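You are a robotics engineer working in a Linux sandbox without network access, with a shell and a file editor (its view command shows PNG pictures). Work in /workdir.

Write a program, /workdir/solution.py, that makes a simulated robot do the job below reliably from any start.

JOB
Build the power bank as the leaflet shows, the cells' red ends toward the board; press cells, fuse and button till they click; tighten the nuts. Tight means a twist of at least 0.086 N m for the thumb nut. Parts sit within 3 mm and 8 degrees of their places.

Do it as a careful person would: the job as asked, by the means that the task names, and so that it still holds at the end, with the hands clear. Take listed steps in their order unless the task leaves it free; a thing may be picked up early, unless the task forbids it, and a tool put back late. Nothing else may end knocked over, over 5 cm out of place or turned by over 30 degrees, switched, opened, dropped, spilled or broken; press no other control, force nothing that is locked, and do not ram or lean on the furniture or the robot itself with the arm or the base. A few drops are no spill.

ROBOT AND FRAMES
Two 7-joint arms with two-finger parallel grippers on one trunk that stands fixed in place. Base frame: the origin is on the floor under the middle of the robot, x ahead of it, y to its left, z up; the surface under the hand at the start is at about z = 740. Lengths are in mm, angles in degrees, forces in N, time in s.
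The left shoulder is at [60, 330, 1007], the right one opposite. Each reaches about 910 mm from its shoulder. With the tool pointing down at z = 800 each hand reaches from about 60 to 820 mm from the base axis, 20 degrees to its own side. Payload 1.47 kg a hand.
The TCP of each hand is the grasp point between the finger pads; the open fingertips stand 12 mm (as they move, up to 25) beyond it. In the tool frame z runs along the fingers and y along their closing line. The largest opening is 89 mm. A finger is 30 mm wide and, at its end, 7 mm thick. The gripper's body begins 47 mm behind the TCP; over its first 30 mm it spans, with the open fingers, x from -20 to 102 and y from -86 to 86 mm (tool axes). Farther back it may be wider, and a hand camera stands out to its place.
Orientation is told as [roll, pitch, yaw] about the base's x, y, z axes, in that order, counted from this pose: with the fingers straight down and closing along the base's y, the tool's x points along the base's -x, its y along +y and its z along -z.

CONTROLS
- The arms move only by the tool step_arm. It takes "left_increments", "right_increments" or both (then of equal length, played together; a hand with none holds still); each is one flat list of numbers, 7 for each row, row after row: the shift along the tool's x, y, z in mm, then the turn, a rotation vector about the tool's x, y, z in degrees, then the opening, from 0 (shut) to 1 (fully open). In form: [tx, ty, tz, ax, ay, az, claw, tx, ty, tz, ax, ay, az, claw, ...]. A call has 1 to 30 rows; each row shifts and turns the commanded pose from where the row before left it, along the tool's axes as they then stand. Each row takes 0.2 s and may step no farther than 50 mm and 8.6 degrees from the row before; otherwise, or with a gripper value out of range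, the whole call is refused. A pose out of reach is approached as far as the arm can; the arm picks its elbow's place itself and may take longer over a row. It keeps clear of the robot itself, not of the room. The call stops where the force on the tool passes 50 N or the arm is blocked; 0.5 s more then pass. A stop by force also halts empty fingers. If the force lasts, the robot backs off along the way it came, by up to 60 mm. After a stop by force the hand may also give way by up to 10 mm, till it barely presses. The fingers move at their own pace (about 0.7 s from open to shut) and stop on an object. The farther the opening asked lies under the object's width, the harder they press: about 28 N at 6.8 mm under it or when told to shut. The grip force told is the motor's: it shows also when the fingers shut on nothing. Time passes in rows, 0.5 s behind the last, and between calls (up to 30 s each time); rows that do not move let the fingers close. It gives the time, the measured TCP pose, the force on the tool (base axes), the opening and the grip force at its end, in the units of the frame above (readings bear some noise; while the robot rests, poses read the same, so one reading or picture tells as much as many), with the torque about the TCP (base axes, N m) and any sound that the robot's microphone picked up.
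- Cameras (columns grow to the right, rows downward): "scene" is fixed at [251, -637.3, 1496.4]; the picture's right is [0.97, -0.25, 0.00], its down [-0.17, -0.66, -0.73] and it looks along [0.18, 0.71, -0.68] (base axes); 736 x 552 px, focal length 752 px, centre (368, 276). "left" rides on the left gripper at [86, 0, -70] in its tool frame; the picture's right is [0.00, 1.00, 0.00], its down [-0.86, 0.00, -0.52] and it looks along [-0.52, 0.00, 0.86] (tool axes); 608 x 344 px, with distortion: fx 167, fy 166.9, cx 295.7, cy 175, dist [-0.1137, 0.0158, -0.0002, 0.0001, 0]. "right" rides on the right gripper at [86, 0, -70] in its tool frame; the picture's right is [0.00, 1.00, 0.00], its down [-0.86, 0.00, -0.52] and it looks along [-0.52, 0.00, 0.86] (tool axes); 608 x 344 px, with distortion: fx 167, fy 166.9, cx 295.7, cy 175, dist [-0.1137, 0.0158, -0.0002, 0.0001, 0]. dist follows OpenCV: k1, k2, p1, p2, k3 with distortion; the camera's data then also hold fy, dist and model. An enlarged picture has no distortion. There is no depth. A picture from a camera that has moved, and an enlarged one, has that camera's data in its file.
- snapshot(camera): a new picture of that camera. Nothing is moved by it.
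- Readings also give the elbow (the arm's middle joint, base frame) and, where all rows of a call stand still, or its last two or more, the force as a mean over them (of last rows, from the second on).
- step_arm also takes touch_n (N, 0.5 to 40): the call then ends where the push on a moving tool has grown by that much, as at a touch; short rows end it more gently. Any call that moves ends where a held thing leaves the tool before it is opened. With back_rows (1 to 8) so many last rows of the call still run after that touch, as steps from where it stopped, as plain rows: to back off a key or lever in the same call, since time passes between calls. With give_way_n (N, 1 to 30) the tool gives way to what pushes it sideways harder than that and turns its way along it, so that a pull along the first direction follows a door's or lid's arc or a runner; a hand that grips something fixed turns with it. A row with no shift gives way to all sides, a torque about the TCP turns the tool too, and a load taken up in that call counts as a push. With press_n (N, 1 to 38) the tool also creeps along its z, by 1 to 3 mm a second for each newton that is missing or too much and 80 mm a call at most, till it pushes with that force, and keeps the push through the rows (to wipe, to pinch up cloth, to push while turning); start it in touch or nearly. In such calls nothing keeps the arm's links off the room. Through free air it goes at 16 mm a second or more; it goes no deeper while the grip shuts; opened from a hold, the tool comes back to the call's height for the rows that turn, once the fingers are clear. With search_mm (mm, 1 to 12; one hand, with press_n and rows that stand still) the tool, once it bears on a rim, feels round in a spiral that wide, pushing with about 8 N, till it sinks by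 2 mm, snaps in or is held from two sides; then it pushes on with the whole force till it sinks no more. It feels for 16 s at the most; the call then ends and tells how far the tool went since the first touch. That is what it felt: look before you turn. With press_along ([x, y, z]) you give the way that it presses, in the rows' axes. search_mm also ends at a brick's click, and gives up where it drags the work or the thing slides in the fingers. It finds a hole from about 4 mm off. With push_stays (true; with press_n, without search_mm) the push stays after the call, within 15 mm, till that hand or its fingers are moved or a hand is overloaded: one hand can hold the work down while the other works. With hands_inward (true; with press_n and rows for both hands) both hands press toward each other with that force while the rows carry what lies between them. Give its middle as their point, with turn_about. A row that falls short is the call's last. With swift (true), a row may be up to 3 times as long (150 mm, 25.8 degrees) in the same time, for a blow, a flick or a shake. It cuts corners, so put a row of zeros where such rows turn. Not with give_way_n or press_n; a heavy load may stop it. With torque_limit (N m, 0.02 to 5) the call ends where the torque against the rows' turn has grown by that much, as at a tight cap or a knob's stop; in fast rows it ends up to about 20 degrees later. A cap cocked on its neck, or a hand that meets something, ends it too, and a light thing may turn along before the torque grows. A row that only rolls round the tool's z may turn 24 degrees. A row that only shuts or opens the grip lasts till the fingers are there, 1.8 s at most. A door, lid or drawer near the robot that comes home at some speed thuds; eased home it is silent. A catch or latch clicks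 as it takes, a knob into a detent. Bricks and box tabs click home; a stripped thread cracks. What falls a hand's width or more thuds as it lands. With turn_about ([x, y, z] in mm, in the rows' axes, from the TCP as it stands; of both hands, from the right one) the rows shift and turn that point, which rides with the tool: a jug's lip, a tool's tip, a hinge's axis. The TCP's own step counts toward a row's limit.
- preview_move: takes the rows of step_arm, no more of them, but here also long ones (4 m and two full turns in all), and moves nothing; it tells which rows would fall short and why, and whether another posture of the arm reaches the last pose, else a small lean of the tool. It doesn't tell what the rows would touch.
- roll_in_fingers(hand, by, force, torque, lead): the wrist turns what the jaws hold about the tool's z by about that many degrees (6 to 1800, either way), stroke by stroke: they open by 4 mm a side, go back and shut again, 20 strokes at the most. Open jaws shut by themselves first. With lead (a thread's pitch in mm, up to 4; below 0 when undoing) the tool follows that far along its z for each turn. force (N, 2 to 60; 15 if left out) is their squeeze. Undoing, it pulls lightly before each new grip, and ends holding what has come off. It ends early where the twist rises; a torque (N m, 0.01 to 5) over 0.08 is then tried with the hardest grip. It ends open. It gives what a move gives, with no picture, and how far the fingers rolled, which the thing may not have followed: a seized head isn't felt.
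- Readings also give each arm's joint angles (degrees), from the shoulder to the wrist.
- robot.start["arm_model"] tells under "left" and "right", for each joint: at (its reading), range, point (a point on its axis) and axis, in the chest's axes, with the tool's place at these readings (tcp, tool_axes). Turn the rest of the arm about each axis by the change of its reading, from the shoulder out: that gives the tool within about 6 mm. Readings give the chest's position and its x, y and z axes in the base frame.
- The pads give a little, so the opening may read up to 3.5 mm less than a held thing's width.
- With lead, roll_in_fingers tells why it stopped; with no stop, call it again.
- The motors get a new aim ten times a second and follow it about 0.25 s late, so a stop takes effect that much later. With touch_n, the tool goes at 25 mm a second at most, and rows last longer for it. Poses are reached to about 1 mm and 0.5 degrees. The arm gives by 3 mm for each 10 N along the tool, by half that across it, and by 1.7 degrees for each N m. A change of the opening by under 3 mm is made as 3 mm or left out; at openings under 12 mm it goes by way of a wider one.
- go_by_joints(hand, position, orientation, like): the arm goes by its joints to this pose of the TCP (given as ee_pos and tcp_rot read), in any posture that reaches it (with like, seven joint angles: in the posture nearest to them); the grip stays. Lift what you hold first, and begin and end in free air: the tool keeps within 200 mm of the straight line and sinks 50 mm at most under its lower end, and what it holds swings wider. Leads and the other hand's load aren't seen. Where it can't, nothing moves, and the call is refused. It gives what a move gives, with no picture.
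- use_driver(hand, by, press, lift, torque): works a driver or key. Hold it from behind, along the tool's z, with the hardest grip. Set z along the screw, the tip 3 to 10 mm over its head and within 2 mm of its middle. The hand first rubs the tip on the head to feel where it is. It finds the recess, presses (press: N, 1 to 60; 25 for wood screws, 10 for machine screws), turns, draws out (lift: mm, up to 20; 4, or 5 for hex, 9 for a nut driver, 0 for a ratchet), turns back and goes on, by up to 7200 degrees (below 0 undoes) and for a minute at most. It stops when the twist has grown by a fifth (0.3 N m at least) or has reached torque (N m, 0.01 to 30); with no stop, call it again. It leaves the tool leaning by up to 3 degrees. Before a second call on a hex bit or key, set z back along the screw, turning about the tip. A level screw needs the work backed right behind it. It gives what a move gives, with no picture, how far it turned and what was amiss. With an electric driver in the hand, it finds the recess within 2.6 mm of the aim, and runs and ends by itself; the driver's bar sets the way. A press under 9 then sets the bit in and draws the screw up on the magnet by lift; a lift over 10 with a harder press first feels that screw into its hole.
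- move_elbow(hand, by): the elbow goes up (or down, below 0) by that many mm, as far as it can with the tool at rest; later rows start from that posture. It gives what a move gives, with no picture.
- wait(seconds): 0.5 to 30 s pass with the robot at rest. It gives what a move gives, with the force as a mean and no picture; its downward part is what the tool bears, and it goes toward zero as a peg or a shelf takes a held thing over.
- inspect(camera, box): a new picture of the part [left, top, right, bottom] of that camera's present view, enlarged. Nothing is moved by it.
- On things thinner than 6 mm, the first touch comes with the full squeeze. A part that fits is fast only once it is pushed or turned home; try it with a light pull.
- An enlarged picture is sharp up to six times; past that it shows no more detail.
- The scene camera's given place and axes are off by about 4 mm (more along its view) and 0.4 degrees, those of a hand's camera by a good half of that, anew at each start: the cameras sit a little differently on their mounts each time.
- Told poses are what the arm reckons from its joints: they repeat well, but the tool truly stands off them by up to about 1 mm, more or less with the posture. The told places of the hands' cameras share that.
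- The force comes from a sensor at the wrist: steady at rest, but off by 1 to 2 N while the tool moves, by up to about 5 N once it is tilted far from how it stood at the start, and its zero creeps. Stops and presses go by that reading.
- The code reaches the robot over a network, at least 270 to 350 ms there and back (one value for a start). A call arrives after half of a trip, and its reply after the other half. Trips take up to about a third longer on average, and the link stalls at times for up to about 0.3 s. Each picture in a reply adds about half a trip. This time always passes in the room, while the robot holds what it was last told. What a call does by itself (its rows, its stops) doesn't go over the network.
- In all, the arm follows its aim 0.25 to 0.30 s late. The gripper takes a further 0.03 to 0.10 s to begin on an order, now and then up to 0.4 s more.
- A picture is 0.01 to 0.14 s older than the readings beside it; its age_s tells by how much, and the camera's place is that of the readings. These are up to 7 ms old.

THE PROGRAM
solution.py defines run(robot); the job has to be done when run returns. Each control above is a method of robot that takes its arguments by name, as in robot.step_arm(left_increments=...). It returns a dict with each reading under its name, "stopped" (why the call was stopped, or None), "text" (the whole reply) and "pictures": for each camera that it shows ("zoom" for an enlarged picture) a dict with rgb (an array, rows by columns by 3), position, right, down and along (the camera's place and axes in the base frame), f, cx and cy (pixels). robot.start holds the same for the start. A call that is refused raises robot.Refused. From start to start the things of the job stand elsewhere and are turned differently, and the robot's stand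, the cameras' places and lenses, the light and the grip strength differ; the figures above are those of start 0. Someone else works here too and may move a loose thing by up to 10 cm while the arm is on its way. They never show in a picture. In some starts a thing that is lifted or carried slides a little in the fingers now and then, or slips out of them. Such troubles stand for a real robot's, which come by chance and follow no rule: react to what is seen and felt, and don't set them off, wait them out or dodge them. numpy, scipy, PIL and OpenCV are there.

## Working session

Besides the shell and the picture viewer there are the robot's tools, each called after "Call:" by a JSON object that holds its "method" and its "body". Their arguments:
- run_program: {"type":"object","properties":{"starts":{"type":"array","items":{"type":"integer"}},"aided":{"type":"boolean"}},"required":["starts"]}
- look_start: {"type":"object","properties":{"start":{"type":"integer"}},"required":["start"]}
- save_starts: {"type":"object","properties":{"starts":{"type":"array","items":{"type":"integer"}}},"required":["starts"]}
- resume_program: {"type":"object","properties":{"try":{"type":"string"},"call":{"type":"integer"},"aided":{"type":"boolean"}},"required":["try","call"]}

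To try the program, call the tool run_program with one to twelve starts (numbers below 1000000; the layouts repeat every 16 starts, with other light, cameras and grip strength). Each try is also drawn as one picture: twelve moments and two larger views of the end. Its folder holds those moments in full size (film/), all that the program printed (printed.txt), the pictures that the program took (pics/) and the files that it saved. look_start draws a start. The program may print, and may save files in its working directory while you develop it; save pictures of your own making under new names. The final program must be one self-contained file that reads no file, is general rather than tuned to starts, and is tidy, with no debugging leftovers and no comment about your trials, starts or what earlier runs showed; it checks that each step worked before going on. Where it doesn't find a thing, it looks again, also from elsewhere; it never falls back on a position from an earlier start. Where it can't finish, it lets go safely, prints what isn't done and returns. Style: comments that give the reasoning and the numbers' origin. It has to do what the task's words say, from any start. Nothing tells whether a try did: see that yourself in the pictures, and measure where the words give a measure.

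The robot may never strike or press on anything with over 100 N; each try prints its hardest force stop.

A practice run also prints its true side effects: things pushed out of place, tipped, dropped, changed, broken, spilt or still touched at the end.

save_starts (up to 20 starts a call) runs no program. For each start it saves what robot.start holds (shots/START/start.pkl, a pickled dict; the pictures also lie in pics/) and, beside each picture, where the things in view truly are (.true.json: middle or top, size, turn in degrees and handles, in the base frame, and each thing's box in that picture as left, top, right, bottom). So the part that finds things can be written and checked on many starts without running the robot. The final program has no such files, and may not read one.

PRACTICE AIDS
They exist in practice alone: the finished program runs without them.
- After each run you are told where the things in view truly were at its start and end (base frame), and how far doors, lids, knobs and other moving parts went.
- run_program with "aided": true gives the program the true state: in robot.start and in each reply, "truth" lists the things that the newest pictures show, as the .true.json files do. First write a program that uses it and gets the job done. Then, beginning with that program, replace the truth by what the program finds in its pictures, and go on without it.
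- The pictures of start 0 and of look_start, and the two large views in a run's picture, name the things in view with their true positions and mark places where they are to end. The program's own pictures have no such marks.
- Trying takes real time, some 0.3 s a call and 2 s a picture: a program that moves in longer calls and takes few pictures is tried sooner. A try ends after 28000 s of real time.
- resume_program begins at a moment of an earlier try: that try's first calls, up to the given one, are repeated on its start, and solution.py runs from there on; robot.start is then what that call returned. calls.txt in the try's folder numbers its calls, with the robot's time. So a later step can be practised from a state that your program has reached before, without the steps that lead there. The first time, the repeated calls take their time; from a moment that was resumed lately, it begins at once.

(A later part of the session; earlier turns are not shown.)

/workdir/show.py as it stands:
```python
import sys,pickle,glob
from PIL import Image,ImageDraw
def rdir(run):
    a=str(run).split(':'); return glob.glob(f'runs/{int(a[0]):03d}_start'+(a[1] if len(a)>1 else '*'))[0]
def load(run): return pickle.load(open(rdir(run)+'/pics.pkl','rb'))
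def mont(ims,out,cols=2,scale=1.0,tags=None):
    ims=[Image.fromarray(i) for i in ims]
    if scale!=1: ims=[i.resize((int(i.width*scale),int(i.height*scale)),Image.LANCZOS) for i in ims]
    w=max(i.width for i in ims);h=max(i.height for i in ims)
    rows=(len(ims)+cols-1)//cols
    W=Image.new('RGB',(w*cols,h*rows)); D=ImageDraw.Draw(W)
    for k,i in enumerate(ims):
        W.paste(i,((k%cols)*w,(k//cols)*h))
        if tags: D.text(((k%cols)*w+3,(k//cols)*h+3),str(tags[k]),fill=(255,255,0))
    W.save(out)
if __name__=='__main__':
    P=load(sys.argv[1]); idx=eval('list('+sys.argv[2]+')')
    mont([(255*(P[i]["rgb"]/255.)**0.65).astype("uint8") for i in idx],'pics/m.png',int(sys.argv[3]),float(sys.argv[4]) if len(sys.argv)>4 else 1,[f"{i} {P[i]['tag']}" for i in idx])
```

View /workdir/pics/m.png

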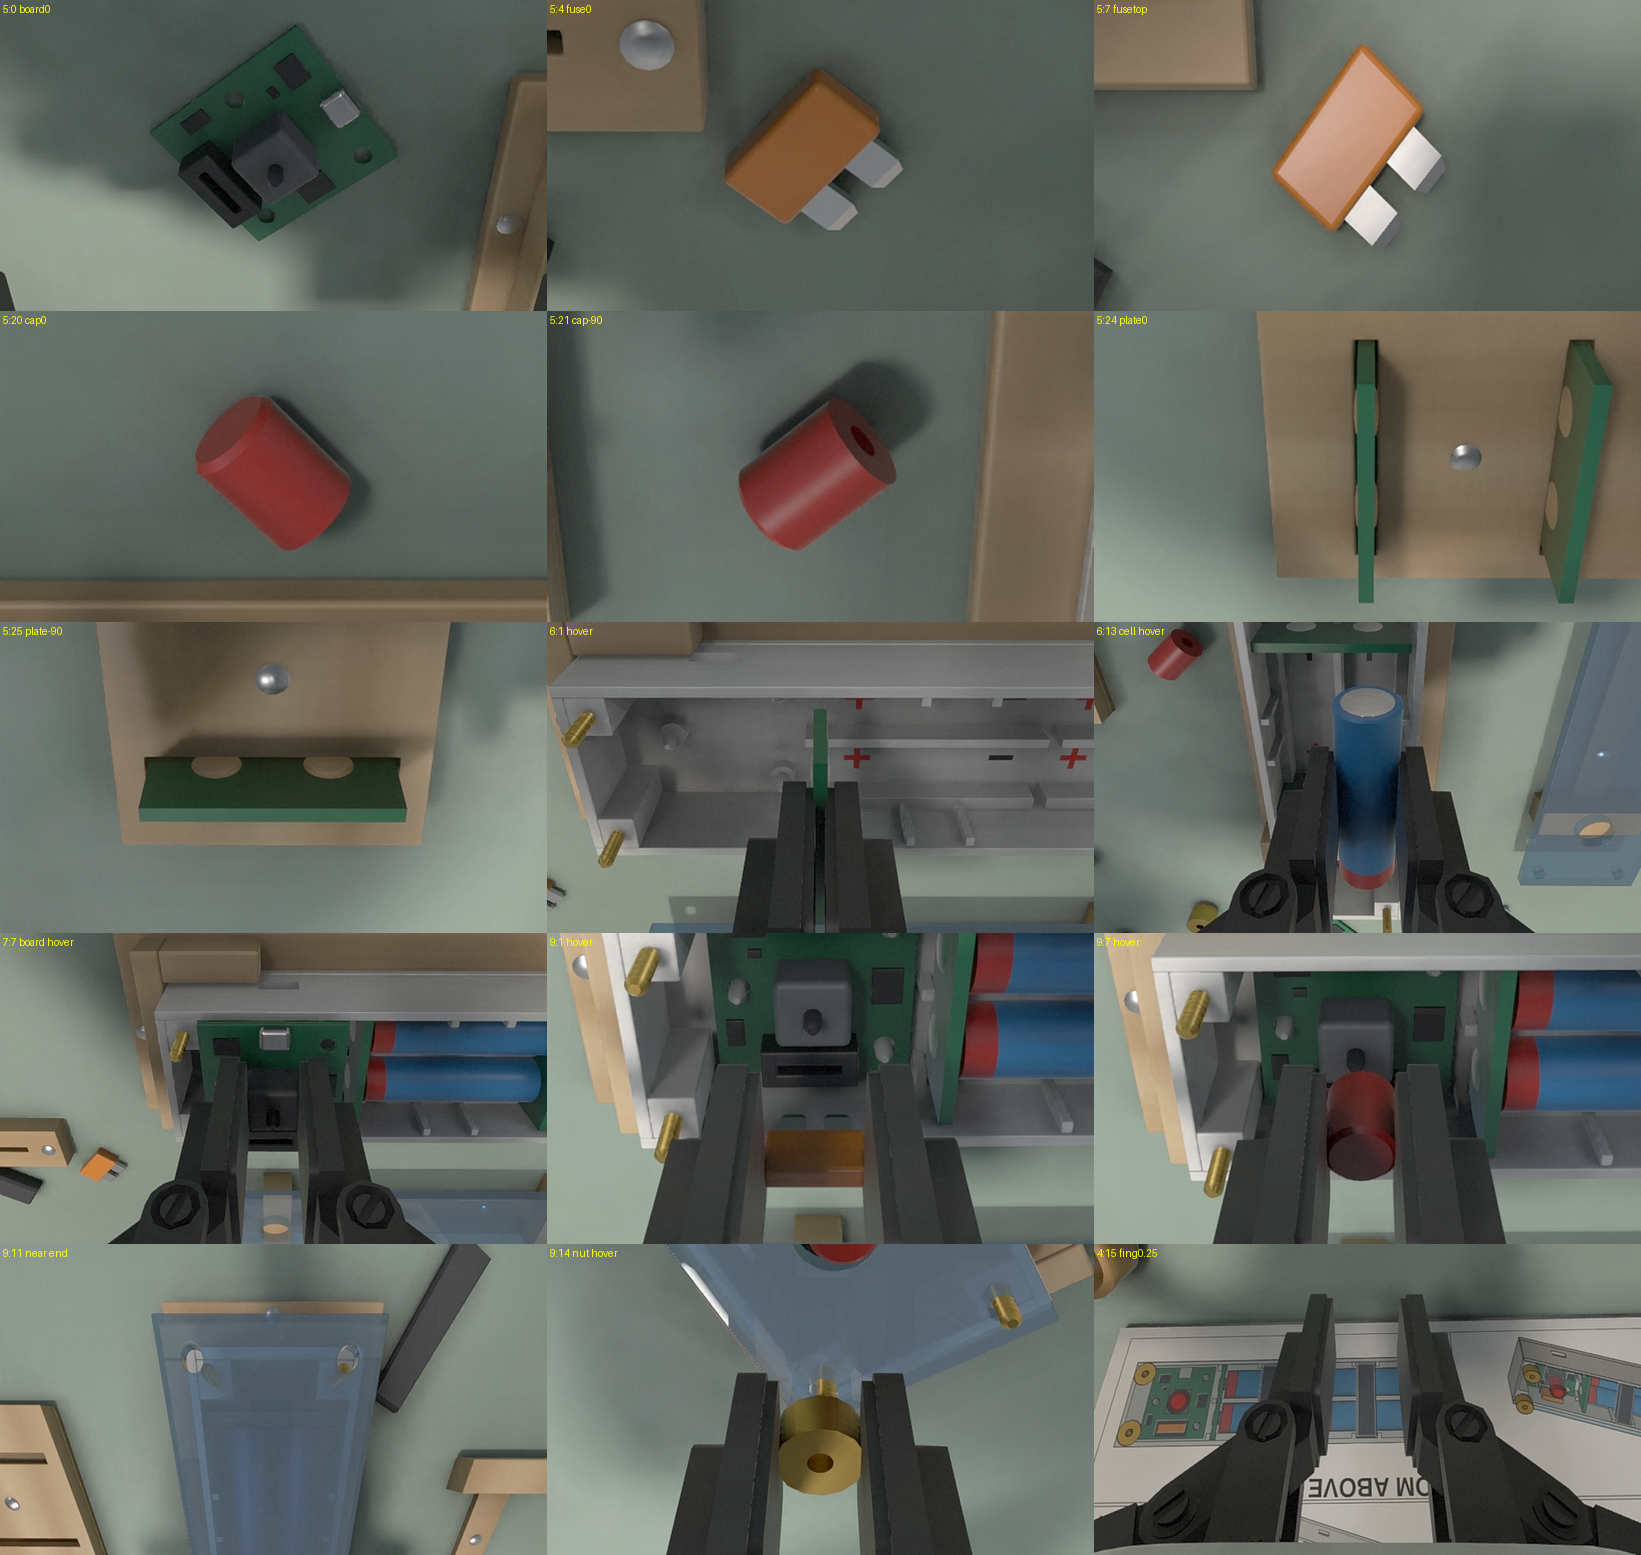

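```bash
mkdir -p /workdir/sol && cd /workdir && cat > sol/01_head.py <<'E'
"""Build the power bank of the leaflet with two arms and their hand cameras.

Loose parts are found by colour in a top-down map, then measured by fitting a
small solid model to their edges in two close pictures. Before a part goes in,
one picture from just above measures both the case (it has play in its jig) and
the part in the fingers. Every step is felt and looked at afterwards, and a part
that was moved, has slid or has fallen is found and taken again.

Lengths are in mm, angles in degrees, forces in N. A pose is a 4 x 4 matrix.
"""
from dataclasses import dataclass, field

import cv2
import numpy as np
from scipy.spatial.transform import Rotation

TABLE_Z = 740.0  # from the task; refined by touch before anything is gripped
UP = np.array([0.0, 0.0, 1.0])


class Setback(Exception):
    """A step did not work out; the part is to be looked for and taken again."""


class Stuck(Exception):
    """The job cannot be carried on."""


# ---------------------------------------------------------------- geometry

def pose(position=(0, 0, 0), axes=np.eye(3)):
    T = np.eye(4)
    T[:3, :3], T[:3, 3] = axes, position
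    return T


def turn(x=0.0, y=0.0, z=0.0):
    """The rotation with this rotation vector."""
    return Rotation.from_rotvec([x, y, z], degrees=True).as_matrix()


def rotation_vector(axes):
    return Rotation.from_matrix(axes).as_rotvec(degrees=True)


def at(x=0.0, y=0.0, z=0.0, yaw=0.0):
    return pose((x, y, z), turn(z=yaw))


def inverse(T):
    return pose(-T[:3, :3].T @ T[:3, 3], T[:3, :3].T)


def carry(T, points):
    return np.asarray(points, float) @ T[:3, :3].T + T[:3, 3]


def unit(v):
    v = np.asarray(v, float)
    return v / (np.linalg.norm(v, axis=-1, keepdims=True) + 1e-12)


def bearing(v):
    return np.degrees(np.arctan2(v[1], v[0]))


def wrap(angle):
    return (angle + 180) % 360 - 180


def span(a, b):
    """Distance in the plane of the table."""
    return float(np.hypot(a[0] - b[0], a[1] - b[1]))


def frame(x, z):
    x, z = unit(x), unit(z)
    return np.stack([x, np.cross(z, x), z], 1)


DOWN = np.diag([-1.0, 1.0, -1.0])  # the tool's axes at roll, pitch and yaw 0


def tool_at(x, y, z, yaw):
    return pose((x, y, z), turn(z=yaw) @ DOWN)


def tool_yaw(T):
    return bearing(-T[:2, 0])


def nudged(T, step, axes=np.eye(3)):
    """T shifted by step[:3] and turned about its own origin by step[3:], along the given axes."""
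    return pose(T[:3, 3] + axes @ step[:3], turn(*(axes @ step[3:])) @ T[:3, :3])


E
cat > sol/02_models.py <<'E'
# ---------------------------------------------------------------- solid models

LYING_X = turn(y=90)  # takes a prism's own z axis to x
LYING_Y = turn(x=90)  # takes it to -y, and the prism's y to z


@dataclass
class Prism:
    """A convex outline drawn out along z. With bottom == top it is a mark on a face."""
    outline: np.ndarray
    bottom: float
    top: float
    tint: str = None
    axes: np.ndarray = field(default_factory=lambda: np.eye(3))

    def corners(self, z):
        return np.column_stack([self.outline, np.full(len(self.outline), z)]) @ self.axes.T

    def normals(self):
        """Outward normals of the sides, the bottom and the top."""
        edge = np.roll(self.outline, -1, 0) - self.outline
        sides = unit(np.column_stack([edge[:, 1], -edge[:, 0], np.zeros(len(edge))]))
        return np.vstack([sides, -UP, UP]) @ self.axes.T


def box(x, y, z, tint=None, axes=np.eye(3)):
    (x0, x1), (y0, y1) = sorted(x), sorted(y)
    return Prism(np.array([[x0, y0], [x1, y0], [x1, y1], [x0, y1]], float), *z, tint, axes)


def rod(x, y, diameter, z, tint=None, axes=np.eye(3)):
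    angles = np.arange(28) * 2 * np.pi / 28
    outline = np.column_stack([np.cos(angles), np.sin(angles)]) * diameter / 2 + [x, y]
    return Prism(outline, *z, tint, axes)


def about(middle, size):
    return middle - size / 2, middle + size / 2


class Model:
    """Prisms, with points sampled along their edges for fitting to pictures."""

    def __init__(self, prisms, spacing=1.0):
        self.solids = [p for p in prisms if p.top > p.bottom]
        self.corners = np.vstack([p.corners(z) for p in self.solids for z in (p.bottom, p.top)])
        self.planes = np.vstack([p.normals() for p in self.solids])
        self.offsets = np.concatenate([
            (p.normals() @ np.vstack([p.corners(p.bottom), p.corners(p.top)]).T).max(1) for p in self.solids])
        self.first_plane = np.cumsum([0] + [len(p.outline) + 2 for p in self.solids[:-1]])
        samples = []
        for prism in prisms:
            for start, end, face_a, face_b, smooth in self.edges(prism):
                count = max(1, round(np.linalg.norm(end - start) / spacing))
                for t in (np.arange(count) + 0.5) / count:
                    samples.append((start + t * (end - start), unit(end - start), face_a, face_b, smooth,
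                                    TINTS.index(prism.tint) if prism.tint else -1))
        self.points, self.tangents, self.face_a, self.face_b, self.smooth, self.tints = map(np.array, zip(*samples))

    @staticmethod
    def edges(prism):
        low, high, normals = prism.corners(prism.bottom), prism.corners(prism.top), prism.normals()
        count = len(low)
        for i in range(count):
            j = (i + 1) % count
            if prism.top == prism.bottom:
                yield high[i], high[j], normals[-1], normals[-1], False
            else:
                yield low[i], low[j], normals[i], normals[-2], False
                yield high[i], high[j], normals[i], normals[-1], False
                yield low[j], high[j], normals[i], normals[j], count > 8

    def hides(self, points, eye):
        """Which points lie behind or within a solid, seen from the eye (both in the model's frame)."""
        depth = points @ self.planes.T - self.offsets + 0.1  # the margin keeps a solid from hiding its own edges
        rate = (eye - points) @ self.planes.T
        cross = -depth / np.where(np.abs(rate) < 1e-9, 1e-9, rate)
        enter = np.maximum.reduceat(np.where(rate <= -1e-9, cross, 0), self.first_plane, 1)
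        leave = np.minimum.reduceat(np.where(rate > -1e-9, cross, 1), self.first_plane, 1)
        return (np.maximum(enter, 0) < leave).any(1)


# The kit's measures, taken from enlarged pictures of its parts. The case's frame
# stands on the table under its middle, with the board's end toward -y.
TINTS = ["table", "wood", "grey", "black", "green", "blue", "clear", "red", "orange", "brass"]
FLOOR, RIM, STUD_TOP = 10.5, 37.0, 49.0
CELL_D = 18.3
CELL_TOP = FLOOR + CELL_D
BOARD_Z = 16.0
BOARD_Y = -74.5
PLATE_Y = (-45.8, 23.9, 93.7)
BAY_X, BAY_Y = (-11.1, 11.1), (-10.95, 58.8)
STUDS = [(x, y) for x, y in ((-19.6, -103.8), (19.6, 103.8), (19.6, -103.8), (-19.6, 103.8))]


def case_prisms():
    prisms = [box((-25, 25), (-109, 109), (FLOOR - 2, FLOOR))]
    for side in (-1, 1):
        prisms += [box((25 * side, 28 * side), (-112, 112), (FLOOR - 2, RIM)),
                   box((-25, 25), (109 * side, 112 * side), (FLOOR - 2, RIM))]
        prisms += [box((14 * side, 25 * side), (98.8 * end, 109 * end), (FLOOR, RIM)) for end in (-1, 1)]
        prisms += [box((22 * side, 25 * side), about(y, 2.5), (FLOOR, 36.3)) for y in (-19.7, -2.2, 50.2, 67.6)]
        for y in (-34.3, 35.4):  # the plus signs
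            prisms += [box(about(11.1 * side, 9), about(y, 2), (FLOOR, FLOOR)),
                       box(about(11.1 * side, 2), about(y, 9), (FLOOR, FLOOR))]
        prisms += [box(about(11.1 * side, 2), about(y, 8), (FLOOR, FLOOR)) for y in (12.1, 82.0)]
    prisms += [box((-1.5, 1.5), y, (FLOOR, 19.3)) for y in ((-43.8, 21.8), (25.9, 91.8))]
    prisms += [rod(x, y, 4, (RIM, STUD_TOP - 1)) for x, y in STUDS]
    for x, y in ((0, -91), (16, -58), (-16, -58)):  # the board's pegs
        prisms += [rod(x, y, 8, (FLOOR, BOARD_Z)), rod(x, y, 4, (BOARD_Z, 20))]
    return prisms


CASE = Model(case_prisms(), 1.5)

# Each part's frame is at its middle, with z up as it sits in the power bank.
PLATE = Model([box((-24.5, 24.5), (-1.5, 1.5), (-12, 12), "green")])
CELL = Model([rod(0, 0, CELL_D, (-32, 25), "blue", LYING_X), rod(0, 0, CELL_D, (25, 32), "red", LYING_X)])
CLAMP = Model([box((-24.5, 24.5), (-7, 7), (-3.75, 3.75), "black")])
BOARD = Model([  # its frame is at the middle of the 2 mm card
    box((-22.5, 22.5), (-23.5, 23.5), (-1, 1), "green"),
    box((-8, 8), (-8, 8), (1, 12.5)),                       # the switch
    rod(0, 0, 4, (12.5, 17)),                               # its stem
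    box((-9.8, 11.8), (12, 21.7), (1, 9.3)),                # the fuse's holder
    box(about(1, 15), about(16.9, 2.6), (9.3, 9.3)),        # its slot
    box(about(-0.7, 9), (-23.5, -16.5), (1, 5)),            # the socket
    *(rod(x, y, 5, (1, 1)) for x, y in ((16.5, 0), (-16.5, 16), (-16.5, -16)))])
CAP = Model([rod(0, 0, 12.8, (-8.2, 7.4), "red"), rod(0, 0, 11.4, (7.4, 8.2), "red")], 0.7)
FUSE = Model([box((-9.5, 9.5), (-2.5, 2.5), (-5.5, 5.5), "orange"),  # its frame is at the middle of the body
              *(box((2 * side, 7.1 * side), (-0.5, 0.5), (-11, -5.5)) for side in (-1, 1))], 0.7)
COVER = Model([box((-112, 112), (-28, 28), (-2.5, 2.5), "clear")], 2.0)
NUT = Model([rod(0, 0, 15.8, (-5.5, 5.5), "brass"), rod(0, 0, 4.6, (5.5, 5.5))], 0.7)


def fingertip(opening):
    """How far the fingertips stand beyond the TCP: they swing back as the fingers open."""
    return float(np.interp(opening, [27, 44, 56, 67, 89], [25.3, 23.8, 21.8, 19.4, 12.4]))


def fingers(opening):
    """The fingers in the tool's frame, a little oversize, as things that hide others."""
    tip, inner = fingertip(opening), opening / 2
    prisms = []
    for side in (-1, 1):
        prisms += [box((-16, 16), (side * inner, side * (inner + 9)), (tip - 20, tip + 0.5)),
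                   box((-17, 17), (side * inner, side * (inner + 16)), (tip - 45, tip - 17)),
                   box((-17, 17), (side * inner, side * (inner + 40)), (-60, tip - 38))]
    return Model(prisms, 100)


E
cat > sol/03_vision.py <<'E'
# ---------------------------------------------------------------- pictures

def sample(image, uv):
    """The image's values at these pixel positions (columns, rows); zero outside of it."""
    flat = np.ascontiguousarray(uv, np.float32).reshape(-1, 2)
    count = len(flat)
    grid = np.vstack([flat, np.zeros((-count % 1024 or 1024, 2), np.float32)]).reshape(-1, 1024, 2)
    values = cv2.remap(image, grid, None, cv2.INTER_LINEAR)
    return values.reshape(-1, *image.shape[2:])[:count].reshape(*uv.shape[:-1], *image.shape[2:])


def ramp(value, start, end):
    return np.clip((value - start) / (end - start), 0, 1)


def log_colours(rgb):
    """ln(red / green), ln(blue / green) and ln(green): shadow changes only the last."""
    logs = np.log(cv2.GaussianBlur(rgb.astype(np.float32), (0, 0), 0.8) + 3)
    return logs[..., 0] - logs[..., 1], logs[..., 2] - logs[..., 1], logs[..., 1]


def table_colour(pictures):
    """The commonest greenish colour; all others are counted from it, which undoes a camera's cast."""
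    colours = np.vstack([np.dstack(log_colours(p["rgb"])).reshape(-1, 3) for p in pictures])
    greenish = colours[(colours[:, 0] < -0.03) & (colours[:, 1] < -0.03)]
    if len(greenish) < 0.02 * len(colours):
        raise Stuck("the table is not in view")
    middle = np.median(greenish, 0)
    return np.median(colours[np.hypot(*(colours - middle)[:, :2].T) < 0.06], 0)


class View:
    """An enlarged picture with its camera's corrected place, and the tool's pose beside it."""

    def __init__(self, picture, eye, tool, opening):
        self.rgb = picture["rgb"].astype(np.float32)
        self.f, self.centre = picture["f"], np.array([picture["cx"], picture["cy"]]) - 0.5
        u, _, vt = np.linalg.svd(np.array([picture[k] for k in ("right", "down", "along")], float).T)
        self.told = pose(picture["position"], u @ vt)
        self.eye, self.tool, self.opening = eye, tool, opening
        self.size = np.array(self.rgb.shape[1::-1])
        self.hiders = [(fingers(opening), tool)]
        self._tints = {}

    @property
    def camera(self):
        return self.told @ self.eye.correction

    def project(self, points):
        q = carry(inverse(self.camera), points)
        return self.centre + self.f * q[..., :2] / np.maximum(q[..., 2:], 1)

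    def inside(self, uv, margin=1):
        return ((uv >= margin) & (uv <= self.size - 1 - margin)).all(-1)

    def ray(self, uv):
        return self.camera[:3, :3] @ np.append((np.asarray(uv) - self.centre) / self.f, 1)

    def pixels_per_mm(self, point):
        return self.f / carry(inverse(self.camera), point)[2]

    def slide(self, point, z):
        """The point at height z that lies on the same line of sight."""
        origin = self.camera[:3, 3]
        return origin + (point - origin) * (z - origin[2]) / (point[2] - origin[2])

    def hidden(self, points):
        mask = np.zeros(len(points), bool)
        for model, T in self.hiders:
            back = inverse(T)
            mask |= model.hides(carry(back, points), carry(back, self.camera[:3, 3]))
        return mask

    def tint(self, name):
        """How surely each pixel shows this material, from 0 to 1."""
        if not self._tints:
            u, v, light = (a - b for a, b in zip(log_colours(self.rgb), self.eye.table_colour))
            # Glare moves each colour along a line toward grey, so the classes are wedges that
            # open away from grey, which lies at (0.14, 0.10) counted from the table's green.
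            table = ramp(np.hypot(u, v), 0.105, 0.07)
            grey = ramp(np.hypot(u - 0.14, v - 0.11), 0.115, 0.08)
            self._tints = {
                "table": table,
                "wood": ramp(np.hypot(u - 0.33, (v + 0.2) * 0.8), 0.17, 0.12),
                "grey": grey,
                "black": grey * ramp(light, -0.15, -0.45),
                "green": ramp(u, -0.08, -0.14) * ramp(v, 0.03, -0.02),
                "blue": ramp(v, 0.33, 0.40) * ramp(u, 0.0, -0.15),
                "clear": ramp(v, 0.14, 0.19) * ramp(v, 0.42, 0.35) * ramp(u, 0.06, 0.0),
                "red": ramp(u, 0.4, 0.6) * ramp(v + 0.25 * (u - 0.6), -0.1, -0.02),
                "orange": ramp(u, 0.45, 0.53) * ramp(v + 0.9 * (u - 0.58), -0.06, -0.14),
                "brass": ramp(u, 0.56, 0.48) * ramp(v + 0.6 * u, -0.08, -0.17) * ramp(u, -0.05, 0.05),
            }
            self._tints = {k: m.astype(np.float32) for k, m in self._tints.items()}
        return self._tints[name]


class Plan:
    """Views laid flat on a level plane: rows run along x, columns along y."""

    def __init__(self, views, low, high, z, step):
        self.low, self.step, self.z, self.views = np.array(low[:2], float), step, z, views
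        xs, ys = (np.arange(a, b, step) for a, b in zip(low[:2], high[:2]))
        points = np.stack(np.broadcast_arrays(xs[:, None], ys[None, :], z), -1)
        self.pixels = [v.project(points) for v in views]
        self.seen = [v.inside(uv) & ~self.covered(v, uv) for v, uv in zip(views, self.pixels)]
        # Each place is taken from the view that looks at it most nearly from above.
        distances = [np.where(seen, np.linalg.norm(points[..., :2] - v.camera[:2, 3], axis=-1), np.inf)
                     for v, seen in zip(views, self.seen)]
        self.source, self.known = np.argmin(distances, 0), np.any(self.seen, 0)
        self._layers = {}

    @staticmethod
    def covered(view, uv):
        mask = np.zeros(view.rgb.shape[:2], np.uint8)
        for model, T in view.hiders:
            for solid in model.solids:
                corners = view.project(carry(T, np.vstack([solid.corners(solid.bottom), solid.corners(solid.top)])))
                cv2.fillConvexPoly(mask, cv2.convexHull(np.clip(corners, -5000, 5000).astype(np.int32)), 1)
        return sample(mask, uv) > 0

    def each(self, name):
        return np.array([sample(v.tint(name), uv) * seen for v, uv, seen in zip(self.views, self.pixels, self.seen)])

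    def layer(self, name):
        if name not in self._layers:
            self._layers[name] = np.take_along_axis(self.each(name), self.source[None], 0)[0]
        return self._layers[name]

    def place(self, row, column):
        return np.array([*(self.low + self.step * np.array([row, column])), self.z])

    def read(self, image, points):
        return sample(image, ((points[..., :2] - self.low) / self.step)[..., ::-1])

    def stencil(self, patch, yaw, reach):
        """Weights that average over a Patch turned by yaw."""
        offsets = np.arange(-reach, reach + 1) * self.step
        x, y = np.meshgrid(offsets, offsets, indexing="ij")
        c, s = np.cos(np.radians(yaw)), np.sin(np.radians(yaw))
        along, across = c * x + s * y - patch.shift, c * y - s * x
        outside = np.maximum(np.abs(along) - patch.length / 2, np.abs(across) - patch.width / 2)
        if patch.round:
            outside = np.hypot(along, across) - patch.length / 2
        weights = ramp(outside, self.step / 2, -self.step / 2)
        if patch.border:
            weights = ramp(outside, patch.border + 3, patch.border + 2) * ramp(outside, patch.border - 1, patch.border)
        return (weights / weights.sum()).astype(np.float32)

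    def match(self, pattern, least, apart):
        """Places where the pattern (a list of Patches) scores at least so much: (score, point, yaw), best first."""
        size = max(np.hypot(p.length / 2 + abs(p.shift), p.width / 2) + p.border + 4 for p in pattern)
        turns = 360 if any(p.shift for p in pattern) else 180
        yaws = [0] if all(p.round for p in pattern) else np.arange(0, turns, 15 if size < 20 else 6 if size < 60 else 3)
        best, best_yaw = np.zeros(self.source.shape, np.float32), np.zeros(self.source.shape)
        for yaw in yaws:
            score = sum(p.weight * cv2.filter2D(self.layer(p.tint), -1, self.stencil(p, yaw, int(size / self.step)),
                                                borderType=cv2.BORDER_CONSTANT) for p in pattern)
            best_yaw[score > best] = yaw
            best = np.maximum(best, score)
        found = []
        while best.max() >= least and len(found) < 12:
            row, column = np.unravel_index(best.argmax(), best.shape)
            found.append((float(best[row, column]), self.place(row, column), best_yaw[row, column]))
            cv2.circle(best, (int(column), int(row)), int(apart / self.step), 0, -1)
        return found


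@dataclass
class Patch:
    """A rectangle or disc of one material in a pattern; with a border, the band that far outside of it."""
    tint: str
    weight: float
    length: float
    width: float
    shift: float = 0.0
    border: float = 0.0
    round: bool = False


def blot(tint, length, width, round=False):
    """A pattern that is of this material within and of any other around."""
    return [Patch(tint, 1, length, width, round=round), Patch(tint, -1, length, width, border=3, round=round)]


# ---------------------------------------------------------------- fitting models to pictures

class Outline:
    """The edge points of a model that one view shows, with the edges' normals in the picture."""

    def __init__(self, model, T, view):
        eye = carry(inverse(T), view.camera[:3, 3])
        sight = unit(eye - model.points)
        facing_a, facing_b = (model.face_a * sight).sum(1), (model.face_b * sight).sum(1)
        rim = (facing_a > 0) != (facing_b > 0)
        # An edge behind a face that is seen edge-on all but merges with the edge in front of it.
        crease = (facing_a > 0.12) & (facing_b > 0.12) & ~model.smooth
        world = carry(T, model.points)
        index = np.flatnonzero((rim | crease) & view.inside(view.project(world), 4))
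        index = index[~model.hides(model.points[index], eye) & ~view.hidden(world[index])]
        uv = view.project(world[index])
        along = view.project(carry(T, model.points[index] + 0.1 * model.tangents[index])) - uv
        keep = np.linalg.norm(along, axis=1) > 0.03 * view.pixels_per_mm(T[:3, 3])
        index, uv, self.along = index[keep], uv[keep], unit(along[keep])
        normal = self.along[:, ::-1] * [1, -1]
        outward = view.project(carry(T, model.points[index] + 0.1 * (model.face_a + model.face_b)[index])) - uv
        self.normal = normal * np.where((normal * outward).sum(1) < 0, -1, 1)[:, None]
        self.view, self.points, self.uv = view, model.points[index], uv
        self.tints = np.where(rim[index], model.tints[index], -1)
        self.scale = view.pixels_per_mm(world[index].mean(0) if len(index) else T[:3, 3])

    def scores(self, poses, width):
        """How much contrast, and how much of the model's own colour, the edges have at each pose."""
        uv = self.view.project(np.einsum("kij,nj->kni", poses[:, :3, :3], self.points) + poses[:, None, :3, 3])
        reach = max(1.0, width * self.scale)
        inner, outer = uv - reach * self.normal, uv + reach * self.normal
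        soft = cv2.GaussianBlur(self.view.rgb, (0, 0), reach / 2)
        a, b = sample(soft, inner), sample(soft, outer)
        contrast = np.linalg.norm(a - b, axis=-1) / (np.linalg.norm(a + b, axis=-1) / 2 + 25)
        total = (contrast / (contrast + 0.12) * self.view.inside(uv, reach + 1)).sum(1)
        for tint in set(self.tints) - {-1}:
            layer, own = cv2.GaussianBlur(self.view.tint(TINTS[tint]), (0, 0), reach / 2), self.tints == tint
            total += (sample(layer, inner[:, own]) - sample(layer, outer[:, own])).sum(1)
        return total

    def gaps(self, window):
        """For each point, how far along its normal the picture's edge lies (pixels), and how clear that edge is."""
        reach = max(1.5, window * self.scale)
        steps = np.arange(-np.ceil(reach) - 2, np.ceil(reach) + 2.1, 0.5)
        line = self.uv[:, None] + steps[:, None] * self.normal[:, None]
        profile = sum(sample(self.view.rgb, line + side * self.along[:, None]) for side in (-1.5, -0.5, 0.5, 1.5)) / 4
        slope = np.linalg.norm(profile[:, 4:] - profile[:, :-4], axis=-1)
        slope /= np.linalg.norm(profile, axis=-1).mean(1, keepdims=True) + 25
        steps, left, middle, right = steps[3:-3], slope[:, :-2], slope[:, 1:-1], slope[:, 2:]
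        clear = middle ** 2 / (middle ** 2 + 0.05 ** 2) * ((middle >= left) & (middle > right))
        rows, best = np.arange(len(slope)), (clear * np.exp(-0.5 * (steps / reach) ** 2)).argmax(1)
        left, middle, right = left[rows, best], middle[rows, best], right[rows, best]
        between = np.clip(0.25 * (left - right) / np.minimum(left - 2 * middle + right, -1e-9), -0.25, 0.25)
        return steps[best] + between, clear[rows, best]

    def weighed_gaps(self, window):
        """Gaps with weights that leave out far ones (Tukey's), per square pixel."""
        gap, clear = self.gaps(window)
        fade = np.maximum(0, 1 - (gap / max(1.2, window * self.scale)) ** 2) ** 2
        # An edge is found to about 0.3 pixels, but neighbouring points err alike: hence a whole pixel.
        return gap, clear * fade

    def across(self, T):
        return (self.view.project(carry(T, self.points)) * self.normal).sum(1)


@dataclass
class Fit:
    pose: np.ndarray
    match: float        # the share of the visible edges that lie on edges of the picture, in the worst view
    spread: np.ndarray  # the uncertainty that is left in each of the six coordinates


def search(model, guesses, views, width):
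    """The best of these poses, which must all show about the same edges as the first; and its score."""
    guesses = np.array(guesses)
    outlines = [Outline(model, guesses[0], v) for v in views]
    scores = sum(o.scores(guesses, width) for o in outlines if len(o.points))
    if np.isscalar(scores):
        return guesses[0], 0.0
    return guesses[scores.argmax()], scores.max() / sum(len(o.points) for o in outlines)


def around(T, reach, steps, axes=np.eye(3)):
    """Poses on a grid round T, T itself first: reach and steps are given for each of the six coordinates."""
    ranges = [np.arange(-int(r / s), int(r / s) + 1) * s if r else [0.0] for r, s in zip(reach, steps)]
    grid = np.stack(np.meshgrid(*ranges), -1).reshape(-1, 6)
    grid = grid[np.argsort(np.abs(grid).sum(1))]
    poses = np.tile(T, (len(grid), 1, 1))
    poses[:, :3, 3] += grid[:, :3] @ axes.T
    poses[:, :3, :3] = Rotation.from_rotvec(grid[:, 3:] @ axes.T, degrees=True).as_matrix() @ T[:3, :3]
    return poses


def refine(model, start, views, doubt, expected=None, axes=np.eye(3), windows=(1.2, 1.0, 0.7, 0.5, 0.4, 0.4)):
    """Gauss-Newton fit of the edges, held to the expected pose within doubt (three shifts, three turns)."""
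    T, expected = start, start if expected is None else expected
    prior = np.diag(1 / np.square(np.array(doubt, float)))
    for window in windows:
        off = np.concatenate([axes.T @ (T[:3, 3] - expected[:3, 3]),
                              axes.T @ rotation_vector(T[:3, :3] @ expected[:3, :3].T)])
        normal, target, matches = prior.copy(), -prior @ off, []
        for view in views:
            outline = Outline(model, T, view)
            if len(outline.points) < 8:
                continue
            gap, weight = outline.weighed_gaps(window)
            base = outline.across(T)
            slopes = np.column_stack([(outline.across(nudged(T, 0.01 * e, axes)) - base) / 0.01 for e in np.eye(6)])
            normal += slopes.T @ (slopes * weight[:, None])
            target += slopes.T @ (gap * weight)
            matches.append(weight.mean())
        T = nudged(T, np.linalg.solve(normal, target), axes)
    return Fit(T, min(matches, default=0.0), np.sqrt(np.diag(np.linalg.inv(normal))))


E
cat > dev.py <<'E'
import numpy as np,pickle,json,glob,cv2,types,sys,time
from show import load,mont,rdir
src=''.join(open(f).read() for f in sorted(glob.glob('/workdir/sol/0*.py')))
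S=types.ModuleType('S'); sys.modules['S']=S; exec(compile(src,'sol','exec'),S.__dict__)
from S import *
np.set_printoptions(precision=2,suppress=True,linewidth=170)
def rpy(r,p,y): return Rotation.from_euler('xyz',[r,p,y],degrees=True).as_matrix()@DOWN
class FakeEye:
    def __init__(s,pics): s.correction=np.eye(4); s.table_colour=table_colour(pics)
def old_views(run):
    P=load(run); E={h:FakeEye([p for p in P if p['cam']==h][:30 if not str(run).startswith('10') else 2]) for h in {p['cam'] for p in P} if h!='scene'}
    V=[]
    for p in P:
        h=p['cam']
        if h=='scene': V.append(None); continue
        st=p['state']; v=View(p,E[h],pose(st[h+'_ee_pos'],rpy(*st[h+'_tcp_rot'])),st[h+'_gripper_width']); v.tag=p['tag']; v.hand=h; V.append(v)
    return V
def overlay(view,items,crop=None,k=1,gam=.65):
    im=(255*(view.rgb/255.)**gam).astype(np.uint8)
    if k!=1: im=cv2.resize(im,None,fx=k,fy=k,interpolation=cv2.INTER_CUBIC)
    for m,T in items:
        o=Outline(m,T,view)
        if not len(o.points): continue
        g,w=o.weighed_gaps(0.4)
        for uv,ww in zip(o.uv,w):
            u,v=np.round((uv+.5)*k-.5).astype(int); c=(0,255,0) if ww>.4 else (255,0,255)
            if k==1: im[v,u]=c
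            else: cv2.circle(im,(u,v),1,c,-1)
    if crop is not None:
        u,v=np.round(view.project(crop[0])*k).astype(int); r=crop[1]; im=np.pad(im,((r,r),(r,r),(0,0))); u=np.clip(u,0,im.shape[1]-2*r); v=np.clip(v,0,im.shape[0]-2*r); im=im[v:v+2*r,u:u+2*r]
    return im
def show6(T): return np.concatenate([T[:3,3],rotation_vector(T[:3,:3])])
E
cat > t6.py <<'E'
from dev import *
V=old_views('10:6'); ims=[]
for v in [v for v in V if v.tag=='cal'][:4]:
    t=time.time(); T0=at(557.5,5,740)
    T,s=search(CASE,around(T0,(6,6,0,0,0,0),(1,1,1,1,1,1)),[v],1.0)
    T,s=search(CASE,around(T,(3,3,4,0,0,1),(.7,.7,1,1,1,.5)),[v],.6)
    f=refine(CASE,T,[v],(3,3,3,.3,.3,2)); print(show6(T),show6(f.pose),round(s,2),round(f.match,2),f.spread,round(time.time()-t,2))
    ims.append(overlay(v,[(CASE,f.pose)],k=1.4))
mont(ims,'pics/m.png',2)
E
python t6.py
```

```text
[555.5   6.7 740.    0.    0.    0. ] [555.65   6.33 739.76  -0.04   0.11   0.12] 0.6 0.67 [0.04 0.02 0.05 0.04 0.04 0.02] 6.01
[557.5   8.  739.    0.    0.    0. ] [557.58   7.9  739.69  -0.08   0.04   0.13] 0.6 0.64 [0.03 0.06 0.11 0.07 0.07 0.02] 4.35
[559.2   6.  740.    0.    0.    0. ] [558.74   6.06 739.95  -0.23   0.23   0.24] 0.6 0.62 [0.04 0.03 0.05 0.04 0.05 0.02] 4.78
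[556.5   4.3 741.    0.    0.    0. ] [556.58   4.72 740.07   0.17   0.36   0.17] 0.65 0.6 [0.04 0.07 0.12 0.09 0.08 0.02] 2.6
```

View /workdir/pics/m.png

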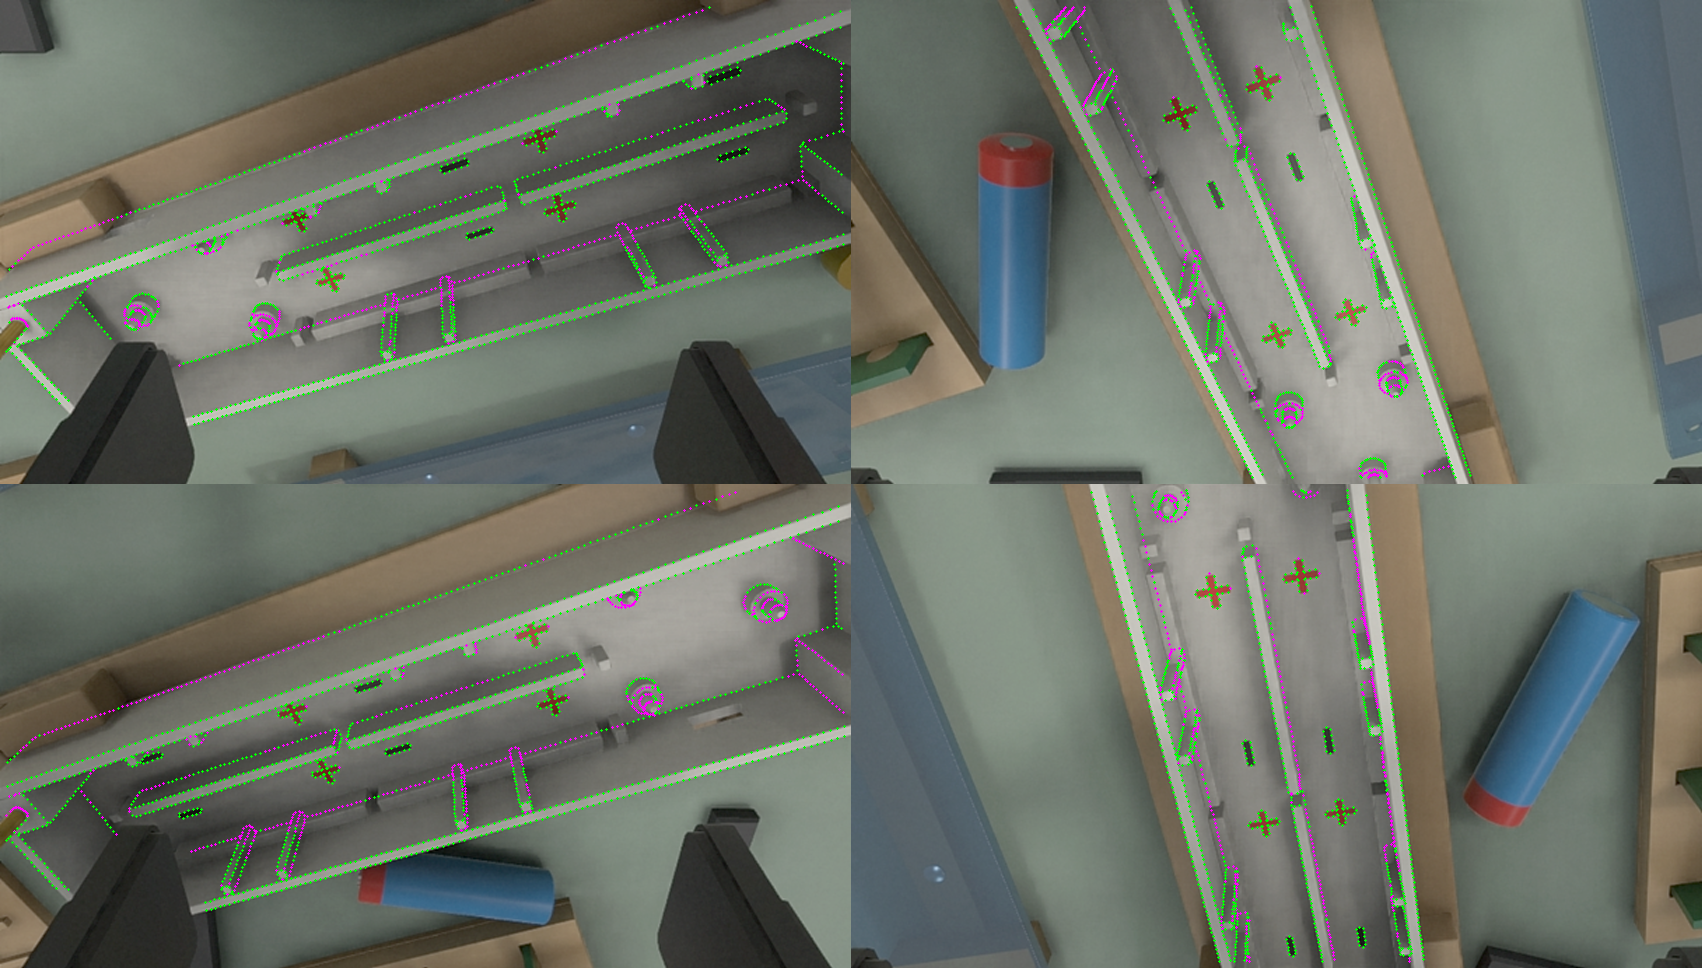

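```bash
cd /workdir && cat >> sol/03_vision.py <<'E'
def calibrate(eye, views, case):
    """Correct a camera's place on its mount from views of the case at several yaws; gives the case's pose."""
    # The task tells how far a mount is off. The case lies level, and its height was felt.
    prior = np.diag(1 / np.square([3, 3, 3, 0.4, 0.4, 0.4, 5, 5, 0.05, 0.05, 0.05, 3]))
    start, off = case, np.zeros(12)

    def set_to(values):
        eye.correction = pose(values[:3], turn(*values[3:6]))
        return nudged(start, values[6:])

    # Each view is first fitted alone, since the views disagree by twice the camera's error.
    alone = [find_case(case, view, 7).pose for view in views]
    marks = [Outline(CASE, T, view) for T, view in zip(alone, views)]
    for window in (None, None, 0.8, 0.5, 0.4, 0.4):
        normal, target = prior.copy(), -prior @ off
        for view, mark in zip(views, marks):
            T = set_to(off)
            outline = Outline(CASE, T, view) if window else mark
            base = outline.across(T)
            gap, weight = outline.weighed_gaps(window) if window else ((mark.uv * mark.normal).sum(1) - base, 1.0)
            slopes = np.column_stack([(outline.across(set_to(off + 0.01 * e)) - base) / 0.01 for e in np.eye(12)])
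            weight = weight * np.full(len(gap), 0.05)  # the told poses, not the edges, set the accuracy here
            normal += slopes.T @ (slopes * weight[:, None])
            target += slopes.T @ (gap * weight)
        off += np.linalg.solve(normal, target)
    return set_to(off)


def find_case(expected, view, reach=2.5):
    """The case's pose in this view, within reach of where it is expected."""
    axes, T = expected[:3, :3], expected
    if reach > 3:
        T, _ = search(CASE, around(T, (reach, reach, 3, 0, 0, 2), (1.5, 1.5, 3, 1, 1, 1), axes), [view], 1.2)
    T, _ = search(CASE, around(T, (2.5, 2.5, 1, 0, 0, 0.5), (0.6, 0.6, 1, 1, 1, 0.5), axes), [view], 0.6)
    return refine(CASE, T, [view], (3, 3, 1, 0.03, 0.03, 2), expected, axes, (1.0, 0.7, 0.5, 0.4))


E
python - <<'E'
s=open('/workdir/sol/03_vision.py').read()
s=s.replace("""        guesses = np.array(guesses)""","""        guesses = np.array(guesses)""")
s=s.replace("""        uv = self.view.project(np.einsum("kij,nj->kni", poses[:, :3, :3], self.points) + poses[:, None, :3, 3])
        reach = max(1.0, width * self.scale)
        inner, outer = uv - reach * self.normal, uv + reach * self.normal
""","""        few = np.random.default_rng(0).permutation(len(self.points))[:300]
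        normal, tints = self.normal[few], self.tints[few]
        uv = self.view.project(self.points[few] @ poses[:, :3, :3].transpose(0, 2, 1) + poses[:, None, :3, 3])
        reach = max(1.0, width * self.scale)
        inner, outer = uv - reach * normal, uv + reach * normal
""")
s=s.replace("""        for tint in set(self.tints) - {-1}:
            layer, own = cv2.GaussianBlur(self.view.tint(TINTS[tint]), (0, 0), reach / 2), self.tints == tint
            total += (sample(layer, inner[:, own]) - sample(layer, outer[:, own])).sum(1)
        return total
""","""        for tint in set(tints) - {-1}:
            layer, own = cv2.GaussianBlur(self.view.tint(TINTS[tint]), (0, 0), reach / 2), tints == tint
            total += (sample(layer, inner[:, own]) - sample(layer, outer[:, own])).sum(1)
        return total / len(few)
""")
s=s.replace("""    outlines = [Outline(model, guesses[0], v) for v in views]
    scores = sum(o.scores(guesses, width) for o in outlines if len(o.points))
    if np.isscalar(scores):
        return guesses[0], 0.0
    return guesses[scores.argmax()], scores.max() / sum(len(o.points) for o in outlines)
""","""    outlines = [o for o in (Outline(model, guesses[0], v) for v in views) if len(o.points) >= 8]
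    if not outlines:
        return guesses[0], 0.0
    scores = np.mean([o.scores(guesses, width) for o in outlines], 0)
    return guesses[scores.argmax()], scores.max()
""")
open('/workdir/sol/03_vision.py','w').write(s)
E
cat > t7.py <<'E'
import os; os.environ['OPENBLAS_NUM_THREADS']='1'
from dev import *
import cProfile
out={}
for s,(CX,CY) in {1:(557.5,-95),6:(557.5,5),12:(407.5,5),15:(407.5,105)}.items():
    V=old_views(f'10:{s}')
    for h in('right','left'):
        W=[v for v in V if v.tag=='cal' and v.hand==h]; t=time.time()
        T=calibrate(W[0].eye,W,at(CX,CY,740)); print(s,h,'eye',show6(W[0].eye.correction),'case',show6(T),round(time.time()-t,1))
        out[s,h]=(W[0].eye.correction,T)
        for v in W:
            f=find_case(T,v); print('     ',show6(f.pose)-show6(T),round(f.match,2))
pickle.dump(out,open('cal10.pkl','wb'))
E
python t7.py
```

```text
1 right eye [ 0.54 -1.52  1.4  -0.04  0.26 -0.13] case [558.77 -95.19 740.     0.    -0.     0.01] 3.0
      [ 0.03 -0.02  0.   -0.   -0.05 -0.02] 0.65
      [-0.04  0.1  -0.34  0.01 -0.    0.  ] 0.63
      [-0.01 -0.11  0.01 -0.03  0.02  0.04] 0.62
      [ 0.02  0.08 -0.09  0.02  0.01 -0.  ] 0.61
1 left eye [-1.38 -1.75  3.79  0.19  0.01  0.07] case [557.95 -95.09 740.    -0.01  -0.    -0.11] 3.0
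      [ 0.12 -0.02 -0.08 -0.03 -0.04 -0.03] 0.62
      [ 0.03 -0.25  0.5   0.01 -0.01  0.04] 0.69
      [ 0.13  0.    0.1   0.01  0.02 -0.01] 0.6
      [-0.07  0.06 -0.44 -0.    0.   -0.06] 0.53
6 right eye [ 1.34  1.29  0.64 -0.04 -0.35  0.3 ] case [557.14   6.3  740.    -0.01   0.02  -0.28] 2.2
      [ 0.08 -0.21 -0.05 -0.05  0.03  0.02] 0.66
      [-0.06  0.17 -0.08 -0.01  0.02 -0.04] 0.63
      [ 0.15 -0.01  0.15 -0.02  0.05  0.05] 0.61
      [-0.18 -0.09  0.29  0.01  0.02 -0.01] 0.59
6 left eye [ 0.34 -1.5  -4.21 -0.05  0.06 -0.2 ] case [558.22   5.41 740.     0.02   0.     0.04] 2.7
      [ 0.03 -0.   -0.12 -0.    0.   -0.07] 0.66
      [ 0.16 -0.08  0.72  0.    0.01  0.06] 0.71
      [ 0.02 -0.08  0.08 -0.01 -0.    0.03] 0.64
      [ 0.09  0.42 -0.52 -0.   -0.    0.02] 0.6
12 right eye [ 0.49 -0.66  1.33 -0.12  0.08  0.1 ] case [408.55   4.79 740.    -0.02   0.01   0.06] 2.3
      [ 0.06 -0.03 -0.16 -0.03  0.01  0.02] 0.61
      [ 0.08  0.06  0.22 -0.01  0.01 -0.03] 0.64
      [-0.    0.05  0.08 -0.03  0.01  0.01] 0.61
      [ 0.   -0.24  0.23  0.01  0.01 -0.04] 0.58
12 left eye [ 2.76  2.39 -4.8  -0.15  0.04 -0.18] case [408.11   4.84 740.    -0.01   0.     0.1 ] 3.0
      [ 0.22 -0.12 -0.6  -0.03 -0.01 -0.01] 0.62
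      [ 0.15  0.37 -0.18  0.    0.    0.08] 0.62
      [-0.15 -0.16  0.   -0.03  0.01 -0.03] 0.58
      [ 0.16 -0.59  0.08 -0.02  0.    0.08] 0.5
15 right eye [ 1.01  0.12 -3.22 -0.06  0.17  0.23] case [407.8  104.7  740.    -0.     0.01  -0.26] 2.4
      [ 0.01 -0.15  0.06 -0.04 -0.02  0.  ] 0.67
      [-0.02  0.29 -0.15  0.01  0.02 -0.02] 0.65
      [-0.01 -0.03 -0.05  0.    0.02  0.02] 0.63
      [-0.07  0.14  0.28  0.02  0.01 -0.02] 0.66
15 left eye [ 1.11  0.71  1.63  0.13  0.14 -0.01] case [407.86 105.95 740.    -0.    -0.01   0.17] 1.9
      [ 0.22  0.06 -0.92  0.    0.05 -0.05] 0.64
      [ 0.14  0.02  0.26 -0.    0.    0.02] 0.69
      [ 0.06  0.01  0.7  -0.02 -0.03 -0.01] 0.6
      [ 0.4  -0.53  0.39 -0.01 -0.    0.  ] 0.58
```

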